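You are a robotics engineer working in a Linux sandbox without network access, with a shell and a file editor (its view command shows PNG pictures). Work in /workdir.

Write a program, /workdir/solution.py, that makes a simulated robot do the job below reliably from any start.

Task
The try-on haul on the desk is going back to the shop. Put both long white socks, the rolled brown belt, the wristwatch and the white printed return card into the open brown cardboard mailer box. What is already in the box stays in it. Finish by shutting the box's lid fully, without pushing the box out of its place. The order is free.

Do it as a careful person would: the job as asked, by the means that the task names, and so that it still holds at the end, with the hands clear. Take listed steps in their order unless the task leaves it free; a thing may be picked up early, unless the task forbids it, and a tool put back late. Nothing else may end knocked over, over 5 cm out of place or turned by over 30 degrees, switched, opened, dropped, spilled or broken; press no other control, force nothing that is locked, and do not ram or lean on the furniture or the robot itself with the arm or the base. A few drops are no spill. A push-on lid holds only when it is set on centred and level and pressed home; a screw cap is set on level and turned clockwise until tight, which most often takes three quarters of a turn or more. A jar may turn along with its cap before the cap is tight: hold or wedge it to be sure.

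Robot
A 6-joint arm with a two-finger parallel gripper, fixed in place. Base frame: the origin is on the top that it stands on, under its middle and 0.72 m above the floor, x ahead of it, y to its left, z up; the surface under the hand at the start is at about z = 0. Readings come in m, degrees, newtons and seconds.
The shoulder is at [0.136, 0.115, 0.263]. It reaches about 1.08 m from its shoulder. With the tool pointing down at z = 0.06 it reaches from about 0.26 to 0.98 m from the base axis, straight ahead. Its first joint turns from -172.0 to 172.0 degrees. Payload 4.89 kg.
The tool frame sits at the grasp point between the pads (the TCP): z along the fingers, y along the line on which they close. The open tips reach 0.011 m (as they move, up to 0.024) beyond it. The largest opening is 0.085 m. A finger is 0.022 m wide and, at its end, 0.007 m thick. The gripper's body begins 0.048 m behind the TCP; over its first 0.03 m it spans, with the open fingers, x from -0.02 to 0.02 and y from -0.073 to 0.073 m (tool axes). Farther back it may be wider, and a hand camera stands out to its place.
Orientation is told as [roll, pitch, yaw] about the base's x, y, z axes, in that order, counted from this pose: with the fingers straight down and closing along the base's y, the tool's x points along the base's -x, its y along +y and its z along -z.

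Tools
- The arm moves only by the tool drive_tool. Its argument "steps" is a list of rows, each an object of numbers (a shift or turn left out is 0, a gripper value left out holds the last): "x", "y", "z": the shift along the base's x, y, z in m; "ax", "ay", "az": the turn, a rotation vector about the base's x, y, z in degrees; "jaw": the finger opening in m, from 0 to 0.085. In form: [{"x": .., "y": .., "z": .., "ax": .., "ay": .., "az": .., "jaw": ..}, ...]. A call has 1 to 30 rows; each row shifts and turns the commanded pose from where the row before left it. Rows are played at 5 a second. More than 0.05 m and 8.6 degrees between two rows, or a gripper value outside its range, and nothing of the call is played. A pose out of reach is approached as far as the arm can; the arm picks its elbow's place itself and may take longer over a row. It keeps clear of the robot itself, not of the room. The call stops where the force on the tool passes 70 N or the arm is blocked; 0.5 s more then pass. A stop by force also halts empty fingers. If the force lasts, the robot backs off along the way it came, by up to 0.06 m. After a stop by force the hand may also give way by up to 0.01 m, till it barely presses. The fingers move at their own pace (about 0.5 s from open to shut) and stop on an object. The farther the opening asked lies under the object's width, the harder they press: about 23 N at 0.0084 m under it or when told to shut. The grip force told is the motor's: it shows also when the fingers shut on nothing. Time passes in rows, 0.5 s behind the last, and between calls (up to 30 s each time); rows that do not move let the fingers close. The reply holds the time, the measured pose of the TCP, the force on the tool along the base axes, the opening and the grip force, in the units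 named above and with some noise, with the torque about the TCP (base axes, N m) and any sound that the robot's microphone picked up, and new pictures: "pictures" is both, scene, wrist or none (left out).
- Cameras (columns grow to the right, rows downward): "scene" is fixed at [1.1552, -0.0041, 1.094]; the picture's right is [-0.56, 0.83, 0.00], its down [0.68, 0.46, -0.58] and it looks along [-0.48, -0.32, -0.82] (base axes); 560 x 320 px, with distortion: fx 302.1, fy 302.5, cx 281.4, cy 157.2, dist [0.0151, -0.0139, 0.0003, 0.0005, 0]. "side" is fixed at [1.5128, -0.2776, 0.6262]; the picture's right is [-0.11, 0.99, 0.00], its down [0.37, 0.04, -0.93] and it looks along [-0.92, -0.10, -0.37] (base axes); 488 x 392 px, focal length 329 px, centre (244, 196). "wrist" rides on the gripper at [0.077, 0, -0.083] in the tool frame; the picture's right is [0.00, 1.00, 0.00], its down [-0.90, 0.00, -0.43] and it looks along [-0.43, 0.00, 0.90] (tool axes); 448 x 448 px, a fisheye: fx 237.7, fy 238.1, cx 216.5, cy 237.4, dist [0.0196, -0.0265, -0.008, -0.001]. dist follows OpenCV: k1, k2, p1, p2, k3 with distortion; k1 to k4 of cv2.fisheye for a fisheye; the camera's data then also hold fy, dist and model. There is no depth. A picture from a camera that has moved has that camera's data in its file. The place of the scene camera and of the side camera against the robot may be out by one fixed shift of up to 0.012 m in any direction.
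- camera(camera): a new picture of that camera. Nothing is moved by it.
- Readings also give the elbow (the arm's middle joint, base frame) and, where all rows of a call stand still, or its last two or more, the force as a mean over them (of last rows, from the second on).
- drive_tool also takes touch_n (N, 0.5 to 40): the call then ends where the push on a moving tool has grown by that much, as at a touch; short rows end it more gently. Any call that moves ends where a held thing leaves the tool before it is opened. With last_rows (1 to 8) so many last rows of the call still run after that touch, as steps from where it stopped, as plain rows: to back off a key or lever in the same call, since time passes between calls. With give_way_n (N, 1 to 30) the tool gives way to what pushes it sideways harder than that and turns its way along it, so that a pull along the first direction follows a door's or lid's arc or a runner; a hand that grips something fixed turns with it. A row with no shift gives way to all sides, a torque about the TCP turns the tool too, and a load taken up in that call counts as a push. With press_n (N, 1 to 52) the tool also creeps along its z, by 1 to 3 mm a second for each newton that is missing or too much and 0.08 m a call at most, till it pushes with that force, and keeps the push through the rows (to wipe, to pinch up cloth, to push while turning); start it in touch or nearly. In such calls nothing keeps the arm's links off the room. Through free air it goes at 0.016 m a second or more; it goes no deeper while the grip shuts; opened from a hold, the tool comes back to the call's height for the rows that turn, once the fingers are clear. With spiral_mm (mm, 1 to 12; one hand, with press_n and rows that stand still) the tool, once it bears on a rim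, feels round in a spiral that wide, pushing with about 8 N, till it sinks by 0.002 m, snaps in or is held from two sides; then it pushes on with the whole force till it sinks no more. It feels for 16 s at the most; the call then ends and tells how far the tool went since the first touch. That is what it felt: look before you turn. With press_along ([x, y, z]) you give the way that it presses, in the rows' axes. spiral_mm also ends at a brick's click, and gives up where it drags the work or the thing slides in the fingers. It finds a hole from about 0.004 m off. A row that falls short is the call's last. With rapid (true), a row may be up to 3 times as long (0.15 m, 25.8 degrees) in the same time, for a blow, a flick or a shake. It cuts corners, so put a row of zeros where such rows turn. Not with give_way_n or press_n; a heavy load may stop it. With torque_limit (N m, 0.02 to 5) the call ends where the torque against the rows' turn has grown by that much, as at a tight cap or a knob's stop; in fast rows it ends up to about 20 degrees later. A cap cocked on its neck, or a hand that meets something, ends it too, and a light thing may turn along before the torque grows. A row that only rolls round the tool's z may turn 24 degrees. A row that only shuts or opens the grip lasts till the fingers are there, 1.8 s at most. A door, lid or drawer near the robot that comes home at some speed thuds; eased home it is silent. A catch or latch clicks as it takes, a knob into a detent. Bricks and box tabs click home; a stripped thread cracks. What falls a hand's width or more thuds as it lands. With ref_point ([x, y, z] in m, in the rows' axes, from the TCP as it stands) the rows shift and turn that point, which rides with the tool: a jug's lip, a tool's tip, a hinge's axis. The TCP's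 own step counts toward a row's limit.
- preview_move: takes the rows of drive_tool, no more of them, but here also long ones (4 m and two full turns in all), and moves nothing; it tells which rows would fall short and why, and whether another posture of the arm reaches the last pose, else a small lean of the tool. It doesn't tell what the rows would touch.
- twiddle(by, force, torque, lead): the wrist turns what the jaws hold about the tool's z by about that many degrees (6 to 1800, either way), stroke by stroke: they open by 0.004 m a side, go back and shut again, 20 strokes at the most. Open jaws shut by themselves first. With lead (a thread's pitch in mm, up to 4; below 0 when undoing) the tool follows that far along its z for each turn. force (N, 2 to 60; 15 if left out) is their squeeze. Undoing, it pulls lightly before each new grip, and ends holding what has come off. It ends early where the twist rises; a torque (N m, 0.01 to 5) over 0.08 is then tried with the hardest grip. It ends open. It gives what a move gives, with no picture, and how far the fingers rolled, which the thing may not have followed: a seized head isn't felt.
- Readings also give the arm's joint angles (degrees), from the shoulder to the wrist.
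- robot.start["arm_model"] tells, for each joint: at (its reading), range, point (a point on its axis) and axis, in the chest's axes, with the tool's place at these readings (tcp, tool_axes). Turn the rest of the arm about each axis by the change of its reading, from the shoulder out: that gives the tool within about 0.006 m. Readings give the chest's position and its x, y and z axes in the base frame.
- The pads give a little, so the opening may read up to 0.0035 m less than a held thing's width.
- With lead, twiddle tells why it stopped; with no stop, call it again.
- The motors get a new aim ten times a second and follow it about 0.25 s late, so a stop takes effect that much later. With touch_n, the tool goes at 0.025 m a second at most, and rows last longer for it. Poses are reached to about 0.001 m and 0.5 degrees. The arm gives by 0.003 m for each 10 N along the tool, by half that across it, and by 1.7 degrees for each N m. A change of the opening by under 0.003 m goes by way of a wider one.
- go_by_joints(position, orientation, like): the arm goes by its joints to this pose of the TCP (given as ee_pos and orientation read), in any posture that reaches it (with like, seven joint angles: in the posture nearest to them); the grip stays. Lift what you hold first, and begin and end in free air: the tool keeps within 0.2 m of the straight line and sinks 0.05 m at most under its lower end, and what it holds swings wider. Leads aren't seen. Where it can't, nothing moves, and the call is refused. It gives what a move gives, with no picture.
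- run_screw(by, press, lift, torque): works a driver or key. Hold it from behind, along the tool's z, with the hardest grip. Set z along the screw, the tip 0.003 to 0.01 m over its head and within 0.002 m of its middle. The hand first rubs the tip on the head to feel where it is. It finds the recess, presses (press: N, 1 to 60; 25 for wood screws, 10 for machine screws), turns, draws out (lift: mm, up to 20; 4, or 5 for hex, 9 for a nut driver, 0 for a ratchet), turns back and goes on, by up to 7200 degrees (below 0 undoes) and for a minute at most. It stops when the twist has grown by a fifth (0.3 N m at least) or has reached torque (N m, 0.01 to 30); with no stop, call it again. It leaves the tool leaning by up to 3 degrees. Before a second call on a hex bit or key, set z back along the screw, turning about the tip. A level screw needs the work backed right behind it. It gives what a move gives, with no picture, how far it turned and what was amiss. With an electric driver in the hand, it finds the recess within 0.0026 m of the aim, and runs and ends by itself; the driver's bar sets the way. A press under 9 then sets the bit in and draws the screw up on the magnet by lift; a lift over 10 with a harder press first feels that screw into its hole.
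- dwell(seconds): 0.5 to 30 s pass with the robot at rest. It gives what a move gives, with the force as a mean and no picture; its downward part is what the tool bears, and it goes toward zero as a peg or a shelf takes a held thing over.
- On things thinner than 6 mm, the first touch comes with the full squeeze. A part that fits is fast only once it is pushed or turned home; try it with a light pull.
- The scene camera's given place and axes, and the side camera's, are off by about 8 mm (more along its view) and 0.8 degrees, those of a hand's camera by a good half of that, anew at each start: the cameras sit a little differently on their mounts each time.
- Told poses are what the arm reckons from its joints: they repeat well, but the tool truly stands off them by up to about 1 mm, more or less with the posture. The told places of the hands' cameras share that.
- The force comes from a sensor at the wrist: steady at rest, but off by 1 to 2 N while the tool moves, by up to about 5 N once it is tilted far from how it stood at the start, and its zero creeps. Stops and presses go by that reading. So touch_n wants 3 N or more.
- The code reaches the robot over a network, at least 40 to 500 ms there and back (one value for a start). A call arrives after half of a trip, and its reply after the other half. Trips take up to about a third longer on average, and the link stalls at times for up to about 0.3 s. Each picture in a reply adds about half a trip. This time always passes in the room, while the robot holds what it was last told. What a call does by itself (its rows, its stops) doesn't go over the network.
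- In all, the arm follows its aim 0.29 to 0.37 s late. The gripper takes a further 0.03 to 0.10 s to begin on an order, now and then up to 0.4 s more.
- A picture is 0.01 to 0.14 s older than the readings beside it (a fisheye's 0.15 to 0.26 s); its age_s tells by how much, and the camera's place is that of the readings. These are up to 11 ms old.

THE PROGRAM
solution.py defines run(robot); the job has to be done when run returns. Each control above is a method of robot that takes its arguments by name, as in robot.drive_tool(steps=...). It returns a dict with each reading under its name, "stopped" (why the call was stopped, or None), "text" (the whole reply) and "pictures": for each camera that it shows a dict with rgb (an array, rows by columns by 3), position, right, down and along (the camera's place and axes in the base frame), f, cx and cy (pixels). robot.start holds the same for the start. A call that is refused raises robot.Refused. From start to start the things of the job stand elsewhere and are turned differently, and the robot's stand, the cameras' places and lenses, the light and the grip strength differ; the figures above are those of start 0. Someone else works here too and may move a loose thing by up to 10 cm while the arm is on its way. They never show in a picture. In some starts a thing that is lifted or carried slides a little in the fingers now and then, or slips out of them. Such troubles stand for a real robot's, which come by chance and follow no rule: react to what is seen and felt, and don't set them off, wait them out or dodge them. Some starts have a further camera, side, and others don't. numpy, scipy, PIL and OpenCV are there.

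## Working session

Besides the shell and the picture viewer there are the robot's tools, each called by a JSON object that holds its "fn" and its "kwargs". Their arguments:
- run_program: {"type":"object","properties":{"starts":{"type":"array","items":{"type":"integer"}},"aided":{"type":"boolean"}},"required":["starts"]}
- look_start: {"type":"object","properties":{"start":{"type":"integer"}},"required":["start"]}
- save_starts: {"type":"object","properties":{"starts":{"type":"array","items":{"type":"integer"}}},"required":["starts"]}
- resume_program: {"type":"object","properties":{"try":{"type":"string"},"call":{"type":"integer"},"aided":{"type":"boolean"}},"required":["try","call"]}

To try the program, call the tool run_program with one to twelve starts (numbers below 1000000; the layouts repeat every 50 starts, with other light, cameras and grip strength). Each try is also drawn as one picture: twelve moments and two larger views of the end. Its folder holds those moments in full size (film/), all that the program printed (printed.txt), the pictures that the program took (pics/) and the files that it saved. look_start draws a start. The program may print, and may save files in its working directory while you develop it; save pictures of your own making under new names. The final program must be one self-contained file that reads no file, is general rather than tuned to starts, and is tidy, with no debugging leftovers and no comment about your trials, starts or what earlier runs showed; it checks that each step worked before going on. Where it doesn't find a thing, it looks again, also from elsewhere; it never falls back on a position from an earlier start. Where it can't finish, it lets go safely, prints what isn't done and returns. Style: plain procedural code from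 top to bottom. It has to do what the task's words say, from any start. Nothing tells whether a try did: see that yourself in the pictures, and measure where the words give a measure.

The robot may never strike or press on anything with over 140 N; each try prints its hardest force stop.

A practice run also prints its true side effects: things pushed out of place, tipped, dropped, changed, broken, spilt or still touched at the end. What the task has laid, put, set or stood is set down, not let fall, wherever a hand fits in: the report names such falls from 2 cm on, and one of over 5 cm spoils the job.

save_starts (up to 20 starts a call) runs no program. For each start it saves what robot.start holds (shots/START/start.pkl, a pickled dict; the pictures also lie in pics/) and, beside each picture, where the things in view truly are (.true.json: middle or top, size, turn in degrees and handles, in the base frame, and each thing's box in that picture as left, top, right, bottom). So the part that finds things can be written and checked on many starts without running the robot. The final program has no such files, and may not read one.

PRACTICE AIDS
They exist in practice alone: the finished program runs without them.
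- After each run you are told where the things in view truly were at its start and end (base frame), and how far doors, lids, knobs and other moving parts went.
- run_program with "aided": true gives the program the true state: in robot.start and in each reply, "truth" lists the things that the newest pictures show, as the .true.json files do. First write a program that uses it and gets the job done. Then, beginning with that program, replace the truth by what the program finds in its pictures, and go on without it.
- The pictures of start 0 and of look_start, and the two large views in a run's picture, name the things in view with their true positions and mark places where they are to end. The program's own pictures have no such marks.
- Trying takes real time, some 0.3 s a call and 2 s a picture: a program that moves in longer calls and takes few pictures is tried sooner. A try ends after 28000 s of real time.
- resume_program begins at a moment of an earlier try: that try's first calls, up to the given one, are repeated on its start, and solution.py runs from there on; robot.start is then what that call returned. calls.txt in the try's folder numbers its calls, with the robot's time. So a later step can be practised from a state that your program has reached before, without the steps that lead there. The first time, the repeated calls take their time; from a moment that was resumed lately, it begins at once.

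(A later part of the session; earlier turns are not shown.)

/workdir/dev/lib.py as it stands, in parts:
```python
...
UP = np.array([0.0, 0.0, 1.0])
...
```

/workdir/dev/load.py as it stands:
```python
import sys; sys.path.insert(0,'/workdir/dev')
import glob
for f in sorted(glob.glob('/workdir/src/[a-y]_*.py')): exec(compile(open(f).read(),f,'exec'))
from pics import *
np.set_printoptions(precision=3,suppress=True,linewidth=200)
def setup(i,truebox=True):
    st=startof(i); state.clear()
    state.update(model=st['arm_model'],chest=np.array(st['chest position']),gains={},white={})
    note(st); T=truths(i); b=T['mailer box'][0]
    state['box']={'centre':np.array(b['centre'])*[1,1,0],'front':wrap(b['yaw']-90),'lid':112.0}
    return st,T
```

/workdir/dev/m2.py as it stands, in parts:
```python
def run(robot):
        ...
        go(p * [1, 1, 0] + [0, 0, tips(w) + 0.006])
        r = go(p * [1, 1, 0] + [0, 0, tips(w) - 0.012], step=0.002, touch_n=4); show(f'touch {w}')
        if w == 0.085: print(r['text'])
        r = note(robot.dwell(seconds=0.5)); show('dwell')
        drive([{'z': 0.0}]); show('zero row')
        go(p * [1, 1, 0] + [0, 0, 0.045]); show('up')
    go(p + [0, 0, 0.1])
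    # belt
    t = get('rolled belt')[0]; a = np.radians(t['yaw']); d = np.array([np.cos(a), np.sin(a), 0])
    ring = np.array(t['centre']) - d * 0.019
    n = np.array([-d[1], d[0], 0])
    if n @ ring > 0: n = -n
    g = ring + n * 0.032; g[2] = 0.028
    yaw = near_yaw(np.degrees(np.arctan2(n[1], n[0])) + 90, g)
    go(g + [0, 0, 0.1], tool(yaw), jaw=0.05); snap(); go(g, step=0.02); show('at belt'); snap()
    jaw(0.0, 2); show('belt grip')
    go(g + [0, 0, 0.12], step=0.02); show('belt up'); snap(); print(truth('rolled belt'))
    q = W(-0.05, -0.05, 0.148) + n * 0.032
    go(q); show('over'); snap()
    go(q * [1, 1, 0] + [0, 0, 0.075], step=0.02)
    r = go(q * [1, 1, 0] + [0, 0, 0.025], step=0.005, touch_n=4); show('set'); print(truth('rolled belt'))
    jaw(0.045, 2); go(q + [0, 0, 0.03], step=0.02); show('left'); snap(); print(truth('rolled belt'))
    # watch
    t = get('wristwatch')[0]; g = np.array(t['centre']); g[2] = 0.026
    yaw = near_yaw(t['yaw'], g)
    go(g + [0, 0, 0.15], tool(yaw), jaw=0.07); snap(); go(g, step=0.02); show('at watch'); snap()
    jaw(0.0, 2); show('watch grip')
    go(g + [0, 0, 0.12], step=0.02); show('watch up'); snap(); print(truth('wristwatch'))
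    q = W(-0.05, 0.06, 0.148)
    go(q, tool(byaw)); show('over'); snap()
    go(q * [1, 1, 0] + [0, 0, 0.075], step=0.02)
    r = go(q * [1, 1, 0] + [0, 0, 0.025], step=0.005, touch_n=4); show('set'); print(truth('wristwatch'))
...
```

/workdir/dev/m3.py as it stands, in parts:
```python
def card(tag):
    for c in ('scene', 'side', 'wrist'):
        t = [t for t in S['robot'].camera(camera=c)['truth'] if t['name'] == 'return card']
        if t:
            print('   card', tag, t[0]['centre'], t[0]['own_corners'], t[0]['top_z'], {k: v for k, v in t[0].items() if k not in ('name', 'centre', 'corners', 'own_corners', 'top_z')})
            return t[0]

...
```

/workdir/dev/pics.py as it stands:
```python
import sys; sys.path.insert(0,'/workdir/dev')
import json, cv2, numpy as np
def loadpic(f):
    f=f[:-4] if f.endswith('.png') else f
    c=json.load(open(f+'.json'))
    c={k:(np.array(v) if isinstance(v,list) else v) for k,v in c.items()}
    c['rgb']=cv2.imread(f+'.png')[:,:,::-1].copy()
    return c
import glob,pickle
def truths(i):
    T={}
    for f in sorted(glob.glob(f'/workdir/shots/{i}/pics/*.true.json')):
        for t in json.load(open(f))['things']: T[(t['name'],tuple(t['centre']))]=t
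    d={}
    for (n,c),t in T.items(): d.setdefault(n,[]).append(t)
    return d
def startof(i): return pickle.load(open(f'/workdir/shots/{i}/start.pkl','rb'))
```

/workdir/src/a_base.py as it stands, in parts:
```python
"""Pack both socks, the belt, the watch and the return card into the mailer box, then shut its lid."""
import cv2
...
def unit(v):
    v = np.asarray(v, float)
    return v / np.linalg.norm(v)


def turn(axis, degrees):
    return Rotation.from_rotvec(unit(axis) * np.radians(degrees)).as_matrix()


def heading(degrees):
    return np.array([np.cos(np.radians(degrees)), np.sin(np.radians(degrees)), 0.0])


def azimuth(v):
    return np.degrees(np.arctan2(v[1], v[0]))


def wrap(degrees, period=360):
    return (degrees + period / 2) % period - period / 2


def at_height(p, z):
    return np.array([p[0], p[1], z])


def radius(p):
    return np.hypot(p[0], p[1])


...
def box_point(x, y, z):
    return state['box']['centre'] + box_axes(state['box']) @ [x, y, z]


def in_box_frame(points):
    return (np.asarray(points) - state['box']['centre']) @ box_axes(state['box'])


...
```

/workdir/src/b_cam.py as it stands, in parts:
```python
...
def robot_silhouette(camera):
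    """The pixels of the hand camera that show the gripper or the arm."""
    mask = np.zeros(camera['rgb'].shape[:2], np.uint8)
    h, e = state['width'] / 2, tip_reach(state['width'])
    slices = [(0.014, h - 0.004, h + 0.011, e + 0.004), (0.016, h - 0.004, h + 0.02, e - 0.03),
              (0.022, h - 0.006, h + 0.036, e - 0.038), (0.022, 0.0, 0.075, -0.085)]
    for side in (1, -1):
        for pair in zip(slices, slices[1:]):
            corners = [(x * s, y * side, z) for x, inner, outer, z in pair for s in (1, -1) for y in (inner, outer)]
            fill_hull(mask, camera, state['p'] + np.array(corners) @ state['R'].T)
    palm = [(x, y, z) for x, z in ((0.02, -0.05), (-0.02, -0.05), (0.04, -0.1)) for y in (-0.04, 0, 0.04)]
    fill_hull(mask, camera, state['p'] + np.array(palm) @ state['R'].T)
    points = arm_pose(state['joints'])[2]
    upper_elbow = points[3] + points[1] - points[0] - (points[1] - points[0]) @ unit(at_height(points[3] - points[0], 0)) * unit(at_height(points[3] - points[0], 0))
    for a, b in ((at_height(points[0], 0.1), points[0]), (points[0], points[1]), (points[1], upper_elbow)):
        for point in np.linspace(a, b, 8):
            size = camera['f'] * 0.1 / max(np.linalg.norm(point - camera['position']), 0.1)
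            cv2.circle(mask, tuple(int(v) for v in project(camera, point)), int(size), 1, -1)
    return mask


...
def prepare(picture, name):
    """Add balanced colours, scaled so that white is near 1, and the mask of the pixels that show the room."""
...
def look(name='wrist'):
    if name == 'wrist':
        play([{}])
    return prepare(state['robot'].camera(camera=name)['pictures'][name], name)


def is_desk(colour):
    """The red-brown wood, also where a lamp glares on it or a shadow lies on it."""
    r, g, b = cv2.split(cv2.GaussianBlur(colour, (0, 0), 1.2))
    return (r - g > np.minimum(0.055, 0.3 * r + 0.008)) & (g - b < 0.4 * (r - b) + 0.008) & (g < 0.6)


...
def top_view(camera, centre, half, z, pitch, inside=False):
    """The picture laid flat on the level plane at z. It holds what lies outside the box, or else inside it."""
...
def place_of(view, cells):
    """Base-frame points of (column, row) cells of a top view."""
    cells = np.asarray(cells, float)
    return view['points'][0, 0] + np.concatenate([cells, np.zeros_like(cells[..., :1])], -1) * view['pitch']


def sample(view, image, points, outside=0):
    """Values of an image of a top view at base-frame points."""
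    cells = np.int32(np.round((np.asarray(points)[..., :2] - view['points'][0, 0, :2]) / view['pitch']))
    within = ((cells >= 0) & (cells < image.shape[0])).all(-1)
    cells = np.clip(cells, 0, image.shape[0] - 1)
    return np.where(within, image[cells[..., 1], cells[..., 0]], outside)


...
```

View /workdir/dev/a.png

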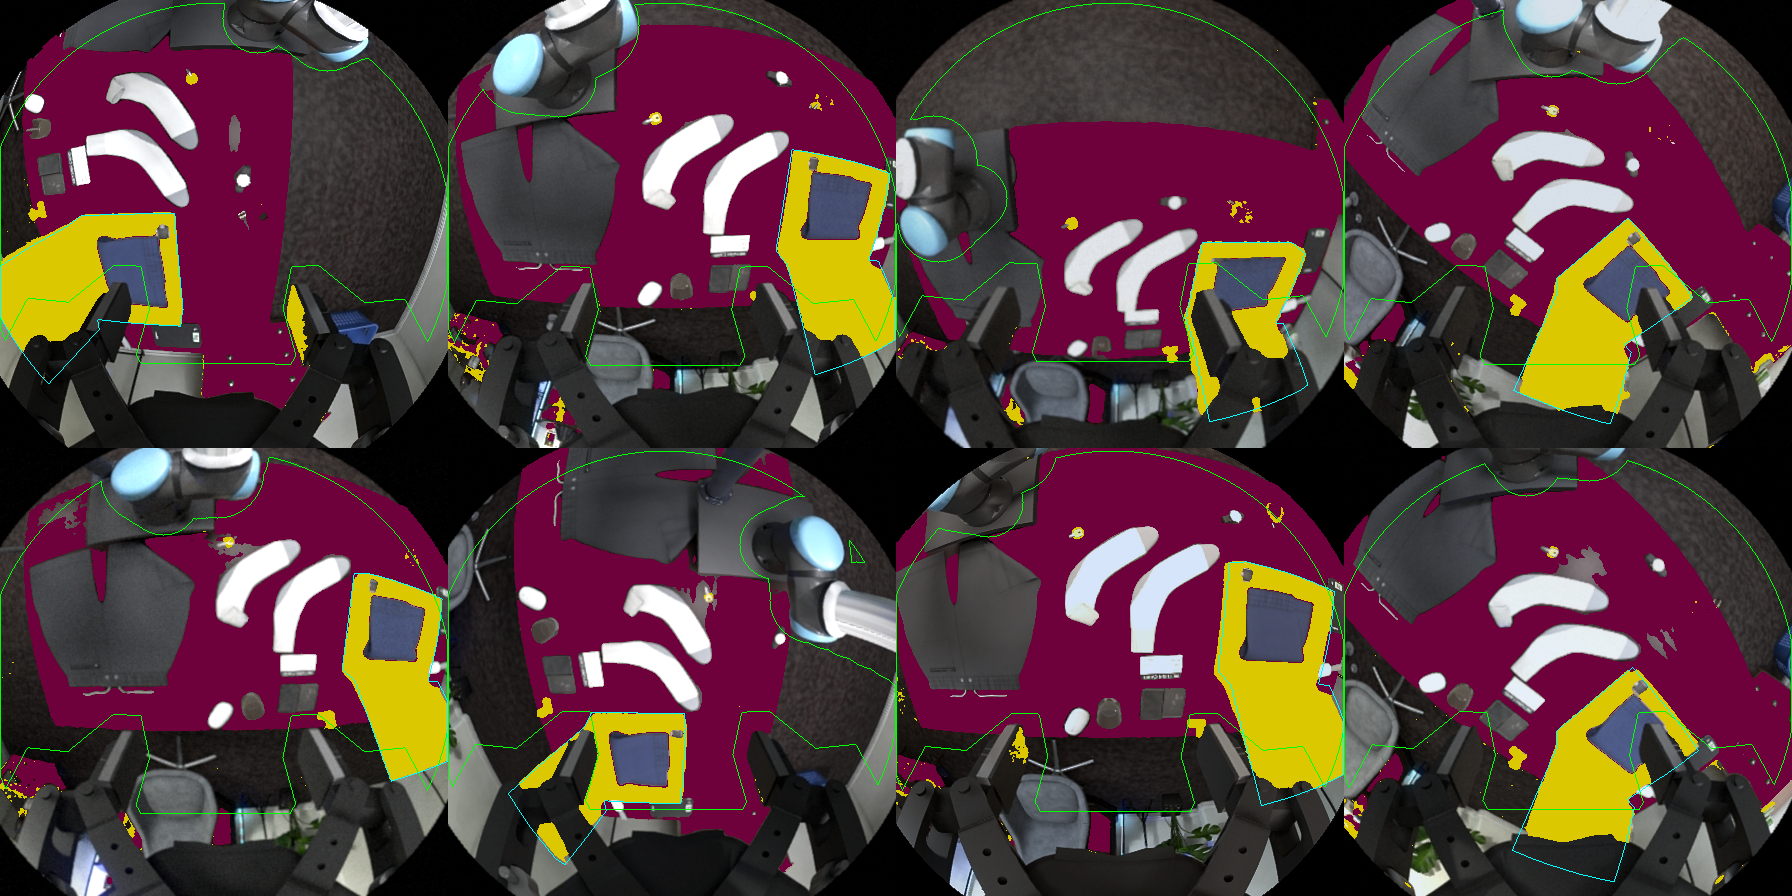

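```bash
cd /workdir; python3 - <<'E'
s=open('src/b_cam.py').read()
import re
s=re.sub(r"    upper_elbow = .*\n","    upper_elbow = points[3] + points[1] - points[0]\n",s)
s=s.replace("size = camera['f'] * 0.1 / max","size = camera['f'] * 0.11 / max")
open('src/b_cam.py','w').write(s)
E
cat > src/c_find.py <<'E'


# ---------------------------------------------------------------- finding the things

def ring_mean(view, image, inner, outer):
    """Round each cell, the mean of the image over a ring, and the part of the ring that is seen."""
    n = int(outer / view['pitch']) + 1
    distance = np.hypot(*np.mgrid[-n:n + 1, -n:n + 1]) * view['pitch']
    kernel = np.float32((distance >= inner) & (distance <= outer))
    kernel /= kernel.sum()
    seen = np.float32(view['seen'])
    part = cv2.filter2D(seen, -1, kernel, borderType=cv2.BORDER_CONSTANT)
    return cv2.filter2D(np.float32(image) * seen, -1, kernel, borderType=cv2.BORDER_CONSTANT) / np.maximum(part, 0.05), part


def sector_means(view, image, centre, inner, outer, count=12):
    """The image's mean in each sector of a ring; nan where the sector is hidden."""
    directions = np.array([heading(a) for a in (np.arange(count * 4) - 1.5) * 90 / count])
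    points = centre + np.linspace(inner, outer, 8)[None, :, None] * directions[:, None]
    values = sample(view, image, points).reshape(count, -1)
    seen = sample(view, view['seen'], points, False).reshape(count, -1)
    return np.where(seen.mean(1) > 0.4, (values * seen).sum(1) / np.maximum(seen.sum(1), 1), np.nan)


def peaks(view, response, least, count=6):
    response = response.copy()
    for _ in range(count):
        _, top, _, cell = cv2.minMaxLoc(response)
        if top < least:
            return
        yield place_of(view, cell)
        cv2.circle(response, cell, int(0.04 / view['pitch']), -1, -1)


def whiteness(view):
    return view['colour'].min(-1)


def find_belts(camera, centre, half, floor=0.0, inside=False):
    """Rolled belts: rings of light brown coils round an empty core."""
    view = top_view(camera, centre, half, floor + BELT_H, 0.001 if half < 0.2 else 0.002, inside)
    r, g, b = cv2.split(view['colour'])
    fine = cv2.GaussianBlur(g, (0, 0), 0.0005 / view['pitch'])
    stripes = np.abs(fine - cv2.GaussianBlur(g, (0, 0), 0.002 / view['pitch']))
    smooth = cv2.GaussianBlur(view['colour'], (0, 0), 0.002 / view['pitch'])
    warm = (smooth[..., 0] - smooth[..., 2] > 0.22 * smooth[..., 0]) & (smooth[..., 1] < 0.62)
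    leather = warm * (2 * np.minimum(stripes, 0.06) + (0 if inside else np.clip((g - b) - 0.25 * (r - b), -0.03, 0.05)))
    coils, part = ring_mean(view, leather, BELT_IN + 0.002, BELT_OUT - 0.002)
    around = ring_mean(view, leather, BELT_OUT + 0.003, BELT_OUT + 0.012)[0]
    core = ring_mean(view, leather, 0, BELT_IN - 0.003)[0]
    found = []
    for p in peaks(view, np.float32((coils - 0.6 * around - 0.4 * core) * (part > 0.55)), 0.008):
        sectors = sector_means(view, leather, p, BELT_IN + 0.002, BELT_OUT - 0.002)
        score = np.nanpercentile(sectors, 15) - np.nanmedian(sector_means(view, leather, p, BELT_OUT + 0.006, 0.06))
        if score > 0.012:
            outside = sector_means(view, np.abs(g - np.median(g)) + 3 * stripes, p, BELT_OUT + 0.008, 0.07, 24)
            found.append({'p': at_height(p, floor), 'score': score,
                          'axis': heading(15 * np.argmax(np.nan_to_num(outside)))})
    return sorted(found, key=lambda thing: -thing['score'])


def find_watches(camera, centre, half, floor=0.0, inside=False):
    """Watches: a white dial with darker surroundings and a black strap on two sides."""
    view = top_view(camera, centre, half, floor + WATCH_H, 0.001 if half < 0.2 else 0.002, inside)
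    white = np.minimum(whiteness(view), 0.8)
    dial, part = ring_mean(view, white, 0, DIAL - 0.001)
    around = ring_mean(view, white, DIAL + 0.003, DIAL + 0.01)[0]
    found = []
    for p in peaks(view, np.float32((dial - around) * (part > 0.7)), 0.15):
        face = sector_means(view, white, p, 0.006, DIAL - 0.005, 6)
        rim = sector_means(view, white, p, DIAL + 0.007, DIAL + 0.013)
        score = np.nanmin(face) - np.nanpercentile(rim, 70)
        smooth = cv2.GaussianBlur(view['colour'], (0, 0), 1.0)
        black = (smooth.max(-1) < 0.4) & (np.ptp(smooth, axis=-1) < 0.3 * smooth.max(-1) + 0.01)
        strap = np.array([(a, c, -0.005) for a in np.r_[-0.04:-0.022:7j, 0.022:0.04:7j] for c in np.linspace(-0.009, 0.009, 7)])
        strap = p + np.array([strap @ turn(UP, a).T for a in range(0, 180, 3)])
        strap = camera['position'] + (strap - camera['position']) * (
            (p[2] - camera['position'][2]) / (strap[..., 2:] - camera['position'][2]))
        cover = (sample(view, black & view['seen'], strap) + 0.4 * ~sample(view, view['seen'], strap, False)).mean(1)
        weights = np.maximum(cover - 0.8 * cover.max(), 0)
        angle = np.degrees(np.angle(weights @ np.exp(2j * np.radians(np.arange(0, 180, 3))))) / 2
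        if score > 0.2 and cover.max() > 0.15:
            found.append({'p': at_height(p, floor), 'score': score + 0.3 * cover.max(), 'axis': heading(angle)})
    return sorted(found, key=lambda thing: -thing['score'])


def blobs(mask, least):
    count, labels, stats, _ = cv2.connectedComponentsWithStats(np.uint8(mask))
    return [labels == k for k in range(1, count) if stats[k, cv2.CC_STAT_AREA] >= least]


def disc(view, size):
    n = 2 * int(round(size / view['pitch'])) + 1
    return cv2.getStructuringElement(cv2.MORPH_ELLIPSE, (n, n))


def filled(mask):
    contours = cv2.findContours(np.uint8(mask), cv2.RETR_EXTERNAL, cv2.CHAIN_APPROX_SIMPLE)[0]
    return cv2.drawContours(np.zeros(mask.shape, np.uint8), contours, -1, 1, -1)


def pale(view, least):
    """White or light grey, as neither the wood under a lamp's glare nor the cardboard is."""
    r, g, b = cv2.split(cv2.GaussianBlur(view['colour'], (0, 0), 0.8))
    return view['seen'] & (np.minimum(g, b) > least) & (np.abs(r - b) < 0.25 * r) & ((r - g < 0.035) | (g > 0.55))


def find_cards(camera, centre, half, floor=0.0, inside=False):
    """Cards: a white oblong, with a dark printed band along one side where it lies face up."""
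    view = top_view(camera, centre, half, floor, 0.001 if half < 0.2 else 0.002, inside)
    white = cv2.morphologyEx(np.uint8(pale(view, 0.4)), cv2.MORPH_CLOSE, disc(view, 0.001))
    white = cv2.morphologyEx(filled(white), cv2.MORPH_OPEN, np.ones((3, 3), np.uint8))
    found = []
    for blob in blobs(cv2.morphologyEx(white, cv2.MORPH_OPEN, disc(view, 0.008)), 0.004 / view['pitch'] ** 2):
        cell, size, angle = cv2.minAreaRect(cv2.findNonZero(np.uint8(blob)))
        length, width = max(size) * view['pitch'], min(size) * view['pitch']
        axis = heading(angle if size[0] > size[1] else angle + 90)
        across, middle = np.cross(UP, axis), place_of(view, cell)
        if abs(length - CARD_L) > 0.016 or not 0.048 < width < 0.088 or blob.sum() < 0.87 * size[0] * size[1]:
            continue
        score = 1 - 20 * abs(length - CARD_L)
        if width < CARD_W - 0.008:
            along = np.linspace(-0.055, 0.055, 40)[:, None, None] * axis
            beside = (width / 2 + np.linspace(0.003, CARD_BAND - 0.003, 6))[:, None] * across
            grey = np.abs(view['colour'][..., 0] - view['colour'][..., 2]) < 0.05 + 0.1 * view['colour'][..., 0]
            lettered = [sample(view, grey, middle + along + side * beside).mean()
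                        + 3 * sample(view, whiteness(view), middle + along + side * beside).std() for side in (1, -1)]
            if max(lettered) < 0.5:
                continue
            middle = middle + across * (CARD_W - width) / 2 * (1 if lettered[0] > lettered[1] else -1)
            score += 0.5
        found.append({'p': middle, 'axis': axis, 'score': score})
    return sorted(found, key=lambda thing: -thing['score'])


def spine(view, blob):
    """The middle line of a long blob, end to end, and the distance along it."""
    depth = cv2.distanceTransform(np.uint8(blob), cv2.DIST_L2, 5)
    cells = np.argwhere(blob[::2, ::2])[:, ::-1] * 2
    graph = cKDTree(cells).sparse_distance_matrix(cKDTree(cells), 4.6, output_type='coo_matrix')
    start = np.argmax(np.nan_to_num(dijkstra(graph, indices=len(cells) // 2), posinf=0))
    end = np.argmax(np.nan_to_num(dijkstra(graph, indices=start), posinf=0))
    room = depth[cells[:, 1], cells[:, 0]] + 1
    graph.data = graph.data / (room[graph.row] + room[graph.col]) ** 2
    before = dijkstra(graph, indices=start, return_predecessors=True)[1]
    path = [end]
    while before[path[-1]] >= 0:
        path.append(before[path[-1]])
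    line = place_of(view, cells[path])
    return line, np.r_[0, np.cumsum(np.linalg.norm(np.diff(line, axis=0), axis=1))]


def find_socks(camera, centre, half, floor=0.0, inside=False):
    """Socks: large white blobs with grey toes and heels. Each is given by the middle of its length."""
    view = top_view(camera, centre, half, floor + SOCK_H, 0.003, inside)
    white = cv2.morphologyEx(np.uint8(pale(view, 0.55)), cv2.MORPH_OPEN, disc(view, 0.009))
    cloth = filled(pale(view, 0.33) & (cv2.dilate(white, disc(view, 0.06)) > 0))
    found = []
    for neck in (0.012, 0.021, 0.03):
        found = []
        for blob in blobs(cv2.morphologyEx(cloth, cv2.MORPH_OPEN, disc(view, neck)), 0.0095 / view['pitch'] ** 2):
            area = blob.sum() * view['pitch'] ** 2
            line, distance = spine(view, blob)
            before, p, after = (line[np.argmin(np.abs(distance - distance[-1] / 2 - d))] for d in (-0.035, 0, 0.035))
            cut = (cv2.dilate(np.uint8(blob), disc(view, 0.009)) > 0) & ~view['seen']
            if (white[blob] > 0).mean() > 0.4 and radius(p) > 0.2 and radius(after - before) > 0:
                found.append({'p': at_height(p, floor), 'axis': unit(after - before), 'area': area, 'line': line,
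                              'length': distance[-1], 'whole': not cut.any(), 'score': min(area / SOCK_AREA, 1)})
        if all(sock['area'] < 1.25 * SOCK_AREA for sock in found):
            break
    return sorted(found, key=lambda thing: -thing['score'])


FINDERS = {'belt': find_belts, 'watch': find_watches, 'card': find_cards, 'sock': find_socks}


def desk_edge(camera, centre, half):
    """The straight edge of the desk that shows most in the picture: a point on it and the outward direction."""
    view = top_view(camera, centre, half, 0.0, 0.002)
    desk = cv2.medianBlur(np.uint8(is_desk(view['colour'])), 5) > 0
    clear = cv2.erode(np.uint8(view['seen']), disc(view, 0.006)) > 0
    border = desk & clear & (cv2.erode(np.uint8(desk), np.ones((3, 3), np.uint8)) == 0)
    points = view['points'][border]
    lines = cv2.HoughLines(np.uint8(border) * 255, 2, np.pi / 360, int(0.1 / view['pitch']))
    for distance, angle in ([] if lines is None else lines[:60, 0]):
        normal = heading(np.degrees(angle))
        point = place_of(view, normal[:2] * distance)
        for band in (0.008, 0.004):
            on_line = points[np.abs((points - point) @ normal) < band]
            point = on_line.mean(0)
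            normal = np.r_[np.linalg.svd(on_line[:, :2] - point[:2], full_matrices=False)[2][1], 0]
        normal = normal * np.sign((point - state['box']['centre']) @ normal)
        beyond = view['seen'] & (np.abs((view['points'] - point) @ normal - 0.06) < 0.05)
        if beyond.sum() > 500 and desk[beyond].mean() < 0.12 and abs(point @ normal) < 0.45:
            return {'p': point + 0.001 * normal, 'out': normal}
    return None
E
cat > dev/t.py <<'E'
from load import *
import time
def ringc(t): return np.array(t['centre'])-0.019*heading(t['yaw'])
for i in range(40):
    st,T=setup(i)
    t0=time.time()
    cam=prepare(st['pictures']['wrist'],'wrist'); c=box_point(-0.3,0.2,0)
    s='%2d'%i
    for kind,tp,ta in (('belt',ringc(T['rolled belt'][0]),T['rolled belt'][0]['yaw']),('watch',T['wristwatch'][0]['centre'],T['wristwatch'][0]['yaw']),('card',T['return card'][0]['centre'],azimuth(np.subtract(*T['return card'][0]['own_corners'][:2])))):
        F=FINDERS[kind](cam,c,0.6)
        s+=' |%s '%kind[0]+' '.join('%.3f:%.0fmm,%.0f'%(f['score'],1000*radius(f['p']-tp),wrap(azimuth(f['axis'])-ta,360 if kind=='belt' else 180)) for f in F)
    s+=' |s '+' '.join('%s a%.3f l%.2f'%(in_box_frame(f['p'])[:2].round(2),f['area'],f['length']) for f in find_socks(cam,c,0.6))
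    e=desk_edge(cam,box_point(-0.35,0.45,0),0.35)
    s+=' |e '+('none' if e is None else '%.3f %.1f'%(in_box_frame(e['p'])[1],wrap(azimuth(e['out'])-state['box']['front'])))
    print(s,'%.1fs'%(time.time()-t0))
E
cd dev; python3 -W ignore t.py
```

```text
 0 |b 0.037:12mm,0 0.017:769mm,15 |w 0.792:8mm,-23 |c  |s [-0.4   0.09] a0.030 l0.41 [-0.55  0.13] a0.027 l0.34 |e 0.516 -0.1 1.0s
 1 |b 0.047:10mm,0 |w 0.785:8mm,1 |c  |s [-0.42  0.03] a0.039 l0.53 [-0.55  0.13] a0.026 l0.34 |e 0.515 0.5 0.8s
 2 |b 0.030:640mm,138 0.023:12mm,3 |w 0.855:7mm,-1 |c  |s [-0.56  0.13] a0.029 l0.36 [-0.44  0.02] a0.043 l0.55 |e 0.522 -0.1 0.8s
 3 |b 0.042:17mm,-98 |w 0.862:4mm,-3 |c  |s [-0.55  0.14] a0.029 l0.36 [-0.35  0.13] a0.022 l0.29 |e 0.521 -0.2 0.8s
 4 |b 0.039:9mm,-7 0.013:777mm,-67 |w 0.663:6mm,7 0.477:675mm,62 |c  |s [-0.43  0.01] a0.040 l0.55 [-0.55  0.13] a0.028 l0.34 |e 0.521 0.4 0.8s
 5 |b 0.024:5mm,-8 |w 0.751:4mm,-23 |c  |s [-0.43  0.03] a0.039 l0.54 [-0.55  0.15] a0.027 l0.35 |e 0.527 0.6 0.8s
 6 |b 0.038:1mm,-5 |w 0.863:8mm,-2 |c  |s [-0.54  0.15] a0.028 l0.36 [-0.36  0.12] a0.023 l0.33 |e 0.523 -0.3 0.8s
 7 |b 0.031:727mm,-170 0.026:36mm,25 0.021:36mm,-155 |w  |c  |s [-0.43  0.03] a0.041 l0.54 [-0.55  0.14] a0.028 l0.34 |e none 0.9s
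 8 |b 0.035:16mm,-11 |w 0.395:5mm,-1 |c  |s [-0.56  0.14] a0.028 l0.35 [-0.43  0.03] a0.041 l0.54 |e 0.527 0.3 0.8s
 9 |b 0.033:13mm,-3 |w 0.576:4mm,3 0.383:600mm,34 |c  |s [-0.55  0.14] a0.030 l0.37 [-0.41  0.08] a0.034 l0.45 |e 0.525 0.2 0.8s
10 |b 0.029:3mm,2 |w 0.780:9mm,-14 |c 0.918:15mm,-0 |s [-0.39  0.1 ] a0.031 l0.41 [-0.55  0.15] a0.027 l0.34 |e 0.532 0.6 0.8s
11 |b 0.027:16mm,-2 0.024:49mm,-152 0.014:908mm,58 |w 0.861:8mm,0 0.603:787mm,71 |c 0.949:3mm,-1 |s [-0.55  0.14] a0.029 l0.35 [-0.4   0.09] a0.031 l0.41 |e 0.512 0.2 0.8s
12 |b 0.036:15mm,4 |w 0.828:2mm,-1 |c  |s [-0.55  0.14] a0.028 l0.36 [-0.36  0.13] a0.024 l0.32 |e 0.525 0.9 0.8s
13 |b 0.044:13mm,-9 0.029:645mm,-69 |w 0.459:8mm,-1 |c  |s [-0.44  0.03] a0.038 l0.53 [-0.56  0.14] a0.026 l0.34 |e 0.530 -0.2 0.8s
14 |b 0.055:16mm,-5 |w  |c  |s [-0.43  0.06] a0.036 l0.49 [-0.56  0.14] a0.027 l0.34 |e 0.527 -0.4 0.8s
15 |b 0.036:23mm,-7 |w 0.771:11mm,26 0.620:741mm,-70 0.398:675mm,22 |c  |s [-0.56  0.14] a0.029 l0.35 [-0.41  0.08] a0.031 l0.40 |e 0.514 -0.1 0.8s
16 |b 0.038:17mm,-13 |w 0.783:6mm,5 0.480:606mm,17 |c  |s [-0.55  0.14] a0.029 l0.36 [-0.42  0.06] a0.035 l0.49 |e 0.522 0.1 0.8s
17 |b 0.032:7mm,-10 |w 0.722:9mm,-16 |c  |s [-0.55  0.15] a0.028 l0.36 [-0.38  0.12] a0.027 l0.37 |e 0.527 0.2 0.8s
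18 |b 0.034:5mm,-5 0.014:657mm,-155 |w 0.735:2mm,33 0.371:641mm,-66 |c  |s [-0.43  0.02] a0.040 l0.55 [-0.55  0.14] a0.027 l0.34 |e 0.524 -0.1 0.9s
19 |b  |w 0.814:9mm,-1 |c 0.875:11mm,-1 |s [-0.38  0.1 ] a0.032 l0.42 [-0.54  0.15] a0.029 l0.35 |e 0.536 1.4 0.8s
20 |b 0.047:14mm,-2 |w 0.557:1mm,-13 |c  |s [-0.43  0.04] a0.038 l0.52 [-0.55  0.14] a0.027 l0.34 |e 0.522 -0.3 0.9s
21 |b 0.029:30mm,-12 0.014:678mm,153 |w 0.785:11mm,-3 0.375:828mm,52 0.365:357mm,-35 |c  |s [-0.43  0.04] a0.039 l0.53 [-0.56  0.15] a0.027 l0.34 |e 0.531 0.1 0.8s
22 |b 0.039:7mm,-6 |w 0.873:7mm,-1 |c  |s [-0.54  0.14] a0.028 l0.35 [-0.41  0.06] a0.036 l0.48 |e 0.517 0.1 0.9s
23 |b 0.055:11mm,-6 |w 0.571:7mm,-40 |c  |s [-0.56  0.14] a0.028 l0.36 [-0.42  0.06] a0.034 l0.48 |e 0.517 -0.0 0.8s
24 |b 0.060:1mm,-4 |w 0.858:1mm,0 |c  |s [-0.43  0.03] a0.039 l0.53 [-0.55  0.14] a0.026 l0.34 |e 0.523 -0.1 0.8s
25 |b 0.037:10mm,-4 0.014:369mm,-154 |w 0.464:4mm,-3 |c  |s [-0.56  0.14] a0.028 l0.35 [-0.43  0.03] a0.040 l0.53 |e 0.525 0.1 0.8s
26 |b 0.037:19mm,1 0.027:679mm,-89 |w 0.465:6mm,2 |c  |s [-0.56  0.14] a0.028 l0.36 [-0.43  0.04] a0.041 l0.54 |e 0.530 0.1 0.8s
27 |b 0.028:14mm,1 0.025:54mm,-179 |w 0.840:6mm,1 |c 0.942:4mm,0 |s [-0.4   0.09] a0.031 l0.41 [-0.55  0.14] a0.027 l0.35 |e 0.526 0.9 0.8s
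28 |b 0.046:13mm,1 0.022:652mm,76 |w 0.818:11mm,3 0.440:673mm,63 |c  |s [-0.4   0.08] a0.030 l0.40 [-0.55  0.13] a0.027 l0.34 |e 0.513 0.3 0.8s
29 |b 0.068:4mm,-148 0.041:747mm,77 0.035:713mm,-103 |w 0.623:1mm,7 0.428:748mm,7 |c 0.911:9mm,-0 |s [-0.55  0.15] a0.028 l0.35 [-0.4   0.09] a0.031 l0.41 |e none 0.9s
30 |b 0.025:8mm,-17 |w 0.619:4mm,-32 |c  |s [-0.42  0.04] a0.039 l0.51 [-0.55  0.14] a0.028 l0.34 |e 0.525 -0.1 0.8s
31 |b 0.039:17mm,-5 |w 0.670:7mm,46 0.344:541mm,-88 |c  |s [-0.42  0.05] a0.035 l0.48 [-0.56  0.14] a0.027 l0.34 |e 0.527 0.9 0.9s
32 |b 0.027:13mm,-4 |w 0.852:8mm,-1 |c  |s [-0.56  0.13] a0.028 l0.35 [-0.43  0.03] a0.041 l0.54 |e 0.518 -0.2 0.9s
33 |b 0.050:16mm,-120 |w 0.883:6mm,-0 0.531:790mm,-74 |c  |s [-0.41  0.08] a0.034 l0.48 [-0.55  0.14] a0.027 l0.35 |e 0.525 0.6 0.8s
34 |b 0.020:14mm,-16 |w 0.729:3mm,7 |c  |s [-0.43  0.03] a0.040 l0.54 [-0.55  0.14] a0.027 l0.34 |e 0.526 1.2 0.8s
35 |b 0.028:31mm,137 |w 0.693:5mm,-0 |c 0.931:5mm,0 |s [-0.41  0.09] a0.031 l0.42 [-0.55  0.14] a0.028 l0.35 |e none 0.9s
36 |b  |w 0.784:6mm,5 |c 0.909:7mm,1 |s [-0.56  0.14] a0.028 l0.36 [-0.4   0.09] a0.031 l0.42 |e none 0.8s
37 |b 0.045:14mm,-7 |w 0.835:11mm,-1 |c  |s [-0.43  0.02] a0.040 l0.54 [-0.56  0.12] a0.028 l0.35 |e 0.512 -0.3 0.8s
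38 |b 0.042:28mm,-20 0.013:784mm,-140 |w 0.748:11mm,0 0.485:725mm,-16 0.473:827mm,48 0.439:757mm,6 |c  |s [-0.55  0.13] a0.029 l0.35 [-0.44  0.02] a0.041 l0.55 |e 0.514 0.5 0.9s
39 |b 0.021:7mm,-6 |w 0.773:4mm,3 0.421:781mm,27 |c 0.844:7mm,-1 |s [-0.54  0.14] a0.029 l0.35 [-0.39  0.08] a0.033 l0.42 [-0.38 -0.16] a0.010 l0.14 |e 0.521 0.1 0.8s
```

```bash
cd /workdir; ls; ls src dev runs; cat src/a_base.py
```

```text
dev
pics
runs
shots
solution.py
src
start0
dev:
a.png
b.png
kin.py
lib.py
load.py
m1.py
m2.py
m3.py
m4.py
mont.py
pics.py
s1.png
s2.png
sheet.png
sheet.py
t.py
tab.py

runs:
003_start0
004_start0
005_start0
006_start2
006_start5

src:
a_base.py
b_cam.py
c_find.py
"""Pack both socks, the belt, the watch and the return card into the mailer box, then shut its lid."""
import cv2
import numpy as np
from scipy.sparse.csgraph import dijkstra
from scipy.spatial import cKDTree
from scipy.spatial.transform import Rotation

# Sizes of the things (m). The box frame has x along the hinge, away from the robot,
# y from the hinge to the front wall and z up from the desk under the box's middle.
BOX_X, BOX_Y, BOX_H = 0.20, 0.17, 0.095
LID_LENGTH, LID_FLAP = 0.345, 0.045
BELT_H, BELT_IN, BELT_OUT = 0.038, 0.021, 0.043
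WATCH_H, DIAL = 0.027, 0.019
CARD_L, CARD_W, CARD_BAND = 0.127, 0.076, 0.018
SOCK_H, SOCK_AREA = 0.015, 0.028

OPEN = 0.085
UP = np.array([0.0, 0.0, 1.0])
TOOL_DOWN = np.diag([-1.0, 1.0, -1.0])

state = {}


class Mishap(Exception):
    """A step did not have the effect that it should have had."""


# ---------------------------------------------------------------- geometry

def unit(v):
    v = np.asarray(v, float)
    return v / np.linalg.norm(v)


def turn(axis, degrees):
    return Rotation.from_rotvec(unit(axis) * np.radians(degrees)).as_matrix()


def heading(degrees):
    return np.array([np.cos(np.radians(degrees)), np.sin(np.radians(degrees)), 0.0])


def azimuth(v):
    return np.degrees(np.arctan2(v[1], v[0]))


def wrap(degrees, period=360):
    return (degrees + period / 2) % period - period / 2


def at_height(p, z):
    return np.array([p[0], p[1], z])


def radius(p):
    return np.hypot(p[0], p[1])


def hand(facing, lean=0.0, towards=None):
    """Tool axes, fingers down, the hand camera looking along `facing`; then the fingers lean `towards`."""
    towards = facing if towards is None else towards
    return turn(np.cross(towards, UP), lean) @ turn(UP, azimuth(facing)) @ TOOL_DOWN


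def tip_reach(width):
    """How far the fingertips stand beyond the TCP at this opening."""
    return 0.0242 - 0.0134 * (width / OPEN) ** 2.7


def box_axes(box):
    front = heading(box['front'])
    along = np.cross(front, UP)
    return np.column_stack([along * np.sign(along @ box['centre']), front, UP])


def box_point(x, y, z):
    return state['box']['centre'] + box_axes(state['box']) @ [x, y, z]


def in_box_frame(points):
    return (np.asarray(points) - state['box']['centre']) @ box_axes(state['box'])


def lid_axes(angle):
    """In the box frame: along the hinge, from the hinge to the lid's free edge, and out of the lid's top."""
    return turn([1, 0, 0], angle)


HINGE = np.array([0.0, -BOX_Y, BOX_H])


# ---------------------------------------------------------------- the arm

def arm_pose(joints):
    """Tool position, tool axes, a point on each joint's axis and the Jacobian."""
    model = state['model']
    R, t, axes, points = np.eye(3), state['chest'], [], []
    for at, axis, point, angle in zip(model['at'], np.array(model['axis']), np.array(model['point']), joints):
        axes.append(R @ axis)
        points.append(R @ point + t)
        if axis.any():
            joint = cv2.Rodrigues(unit(axis) * np.radians(angle - at))[0]
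            t, R = R @ (point - joint @ point) + t, R @ joint
    tcp = R @ model['tcp'] + t
    jacobian = np.vstack([np.cross(axes, tcp - np.array(points)).T, 0.3 * np.array(axes).T])
    return tcp, R @ np.array(model['tool_axes']).T, np.array(points), jacobian


def arm_joints(p, R):
    """Joint angles for a tool pose, elbow up and away from the limits, or None if there are none."""
    limits = np.array(state['model']['range'], float)
    upright = Rotation.align_vectors([-UP], [R[:, 2]])[0].as_matrix() @ R
    swing = azimuth(p - 0.24 * R[:, 2]) - 12
    joints = np.array([swing, 40, 0, 80, 120, 90, wrap(swing - azimuth(-upright[:, 0]))])
    limits[6] = -360, 360
    for _ in range(25):
        tcp, axes, _, jacobian = arm_pose(joints)
        error = np.r_[p - tcp, 0.3 * cv2.Rodrigues(R @ axes.T)[0].ravel()]
        if np.linalg.norm(error) < 5e-4:
            joints[6] = wrap(joints[6])
            easy = 22 < joints[3] < 160 and 15 < joints[5] < 165 and joints[4] < 260 and abs(joints[6]) < 165
            return joints if easy else None
        change = np.degrees(jacobian.T @ np.linalg.solve(jacobian @ jacobian.T + 1e-4 * np.eye(6), error))
        joints = np.clip(joints + change * min(1, 25 / np.abs(change).max()), limits[:, 0], limits[:, 1])
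    return None


def hand_spheres(width):
    """The gripper, its camera and the wrist as spheres in the tool frame: x, y, z, radius."""
    h, e = width / 2, tip_reach(width)
    finger = [(0.005, h + 0.004, e - 0.006, 0.006), (-0.005, h + 0.004, e - 0.006, 0.006),
              (0, h + 0.006, e - 0.028, 0.012), (0, h + 0.014, e - 0.055, 0.02), (0, 0.048, -0.085, 0.024)]
    body = [(0, 0, -0.11, 0.04), (0, 0, -0.17, 0.045), (0, 0, -0.24, 0.06), (0.085, 0, -0.092, 0.026)]
    return np.array(finger + [(x, -y, z, r) for x, y, z, r in finger] + body)


def box_clearance(joints, width):
    """The least distance between the arm and the box's walls or lid."""
    p, R, points, _ = arm_pose(joints)
    spheres = hand_spheres(width)
    links = [points[5], points[4], 0.7 * points[4] + 0.3 * points[3]]
    centres = in_box_frame(np.vstack([p + spheres[:, :3] @ R.T, links]))
    radii = np.r_[spheres[:, 3], 0.06, 0.06, 0.05]
    folded = np.c_[np.abs(centres[:, :2]), centres[:, 2]]
    on_lid = (centres - HINGE) @ lid_axes(state['box']['lid'])
    slabs = [(folded, (BOX_X, 0, 0), (0.002, BOX_Y, BOX_H)),
             (folded, (0, BOX_Y, 0), (BOX_X, 0.002, BOX_H)),
             (on_lid, (0, LID_LENGTH / 2, -LID_FLAP / 2), (BOX_X, LID_LENGTH / 2, LID_FLAP / 2))]
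    return min((np.linalg.norm(np.maximum(np.abs(q - middle) - half, 0), axis=1) - radii).min()
               for q, middle, half in slabs)


def usable(p, R, width, margin=0.012):
    joints = arm_joints(p, R)
    return joints is not None and box_clearance(joints, width) > margin


def least_lean(points, facing, width):
    """The most upright hand that reaches all these points, leaning away from or towards the robot."""
    for lean in (0, 8, -8, 16, -16, 24, -24, 32, 40, 48):
        R = hand(facing, lean, at_height(points[0], 0))
        if all(usable(p, R, width) for p in points):
            return R
    return None


# ---------------------------------------------------------------- moving

def note(reply):
    state['reply'] = reply
    state['p'] = np.array(reply['ee_pos'], float)
    state['R'] = Rotation.from_euler('xyz', reply['orientation'], degrees=True).as_matrix() @ TOOL_DOWN
    state['joints'] = np.array(reply['joint angles'], float)
    state['width'] = reply['width']
    return reply


def rows_through(poses, step=0.045, angle=8.0):
    """Rows that lead from the present pose through the poses (position, axes, opening or None)."""
    rows, p0, R0, w0 = [], state['p'], state['R'], state['width']
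    for p, R, width in poses:
        change = np.r_[p - p0, Rotation.from_matrix(R @ R0.T).as_rotvec(degrees=True)]
        count = int(np.ceil(max(np.linalg.norm(change[:3]) / step, np.linalg.norm(change[3:]) / angle, 1e-6)))
        for k in range(1, count + 1):
            rows.append(dict(zip(('x', 'y', 'z', 'ax', 'ay', 'az'), (change / count).tolist())))
            if width is not None:
                rows[-1]['jaw'] = float(np.clip(w0 + (width - w0) * k / count, 0, OPEN))
        p0, R0, w0 = p, R, w0 if width is None else width
    return rows


def play(rows, touch=None):
    """Play the rows. With `touch` (N), tell whether a touch ended them; any other stop is a mishap."""
    options = {} if touch is None else {'touch_n': touch}
    for first in range(0, len(rows), 30):
        stopped = note(state['robot'].drive_tool(steps=rows[first:first + 30], **options))['stopped']
        if stopped and touch is not None and 'as was asked' in stopped:
            return True
        if stopped:
            raise Mishap(stopped)
    return False


def move(p, R=None, width=None, step=0.045, touch=None):
    return play(rows_through([(p, state['R'] if R is None else R, width)], step), touch)


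def set_fingers(width):
    play([{'jaw': float(width)}, {}])


def joint_path(start, end, step):
    """Tool poses along the straight way in joint space, about one row apart."""
    coarse = [arm_pose(start + (end - start) * k / 8)[:2] for k in range(9)]
    rows = max(max(np.linalg.norm(b[0] - a[0]) / step,
                   np.degrees(Rotation.from_matrix(b[1] @ a[1].T).magnitude()) / 8.0)
               for a, b in zip(coarse, coarse[1:]))
    count = int(np.ceil(8.5 * rows + 1e-6))
    return [start + (end - start) * k / count for k in range(1, count + 1)]


def travel(p, R, width=None, step=0.045, height=0.15):
    """Go up, across and down to a pose, round the box's lid if it is in the way."""
    here, here_axes = state['p'], state['R']
    if radius(p - here) < 0.06 and Rotation.from_matrix(R @ here_axes.T).magnitude() < 0.6:
        height = 0
    lifted, above = at_height(here, max(here[2], height)), at_height(p, max(p[2], height))
    start = arm_joints(lifted, here_axes) if lifted[2] > here[2] else None
    start, end = state['joints'] if start is None else start, arm_joints(above, R)
    if end is None:
        raise Mishap('the place is out of reach')
    corner = box_point(-BOX_X - 0.15, BOX_Y, max(lifted[2], above[2], 0.25))
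    around = arm_joints(corner, hand(corner))
    for stops in ([start, end], [start, around, end]):
        if any(stop is None for stop in stops):
            continue
        path = [joints for a, b in zip(stops, stops[1:]) for joints in joint_path(a, b, step)]
        needed = min(0.02, 0.7 * box_clearance(start, state['width']), 0.7 * box_clearance(end, state['width']))
        if all(box_clearance(joints, state['width']) > needed for joints in path):
            break
    else:
        raise Mishap('no free way round the box')
    floor = min(lifted[2], above[2])
    poses = [(lifted, here_axes, None)] if lifted[2] > here[2] + 0.002 else []
    for tcp, axes, _, _ in map(arm_pose, path[:-1]):
        poses.append((at_height(tcp, max(tcp[2], floor)), axes, None))
    poses.append((above, R, width))
    if above[2] > p[2] + 0.002:
        poses.append((p, R, None))
    play(rows_through(poses, step))
    if np.linalg.norm(state['p'] - p) > 0.012:
        raise Mishap('the arm fell short of its aim')
```

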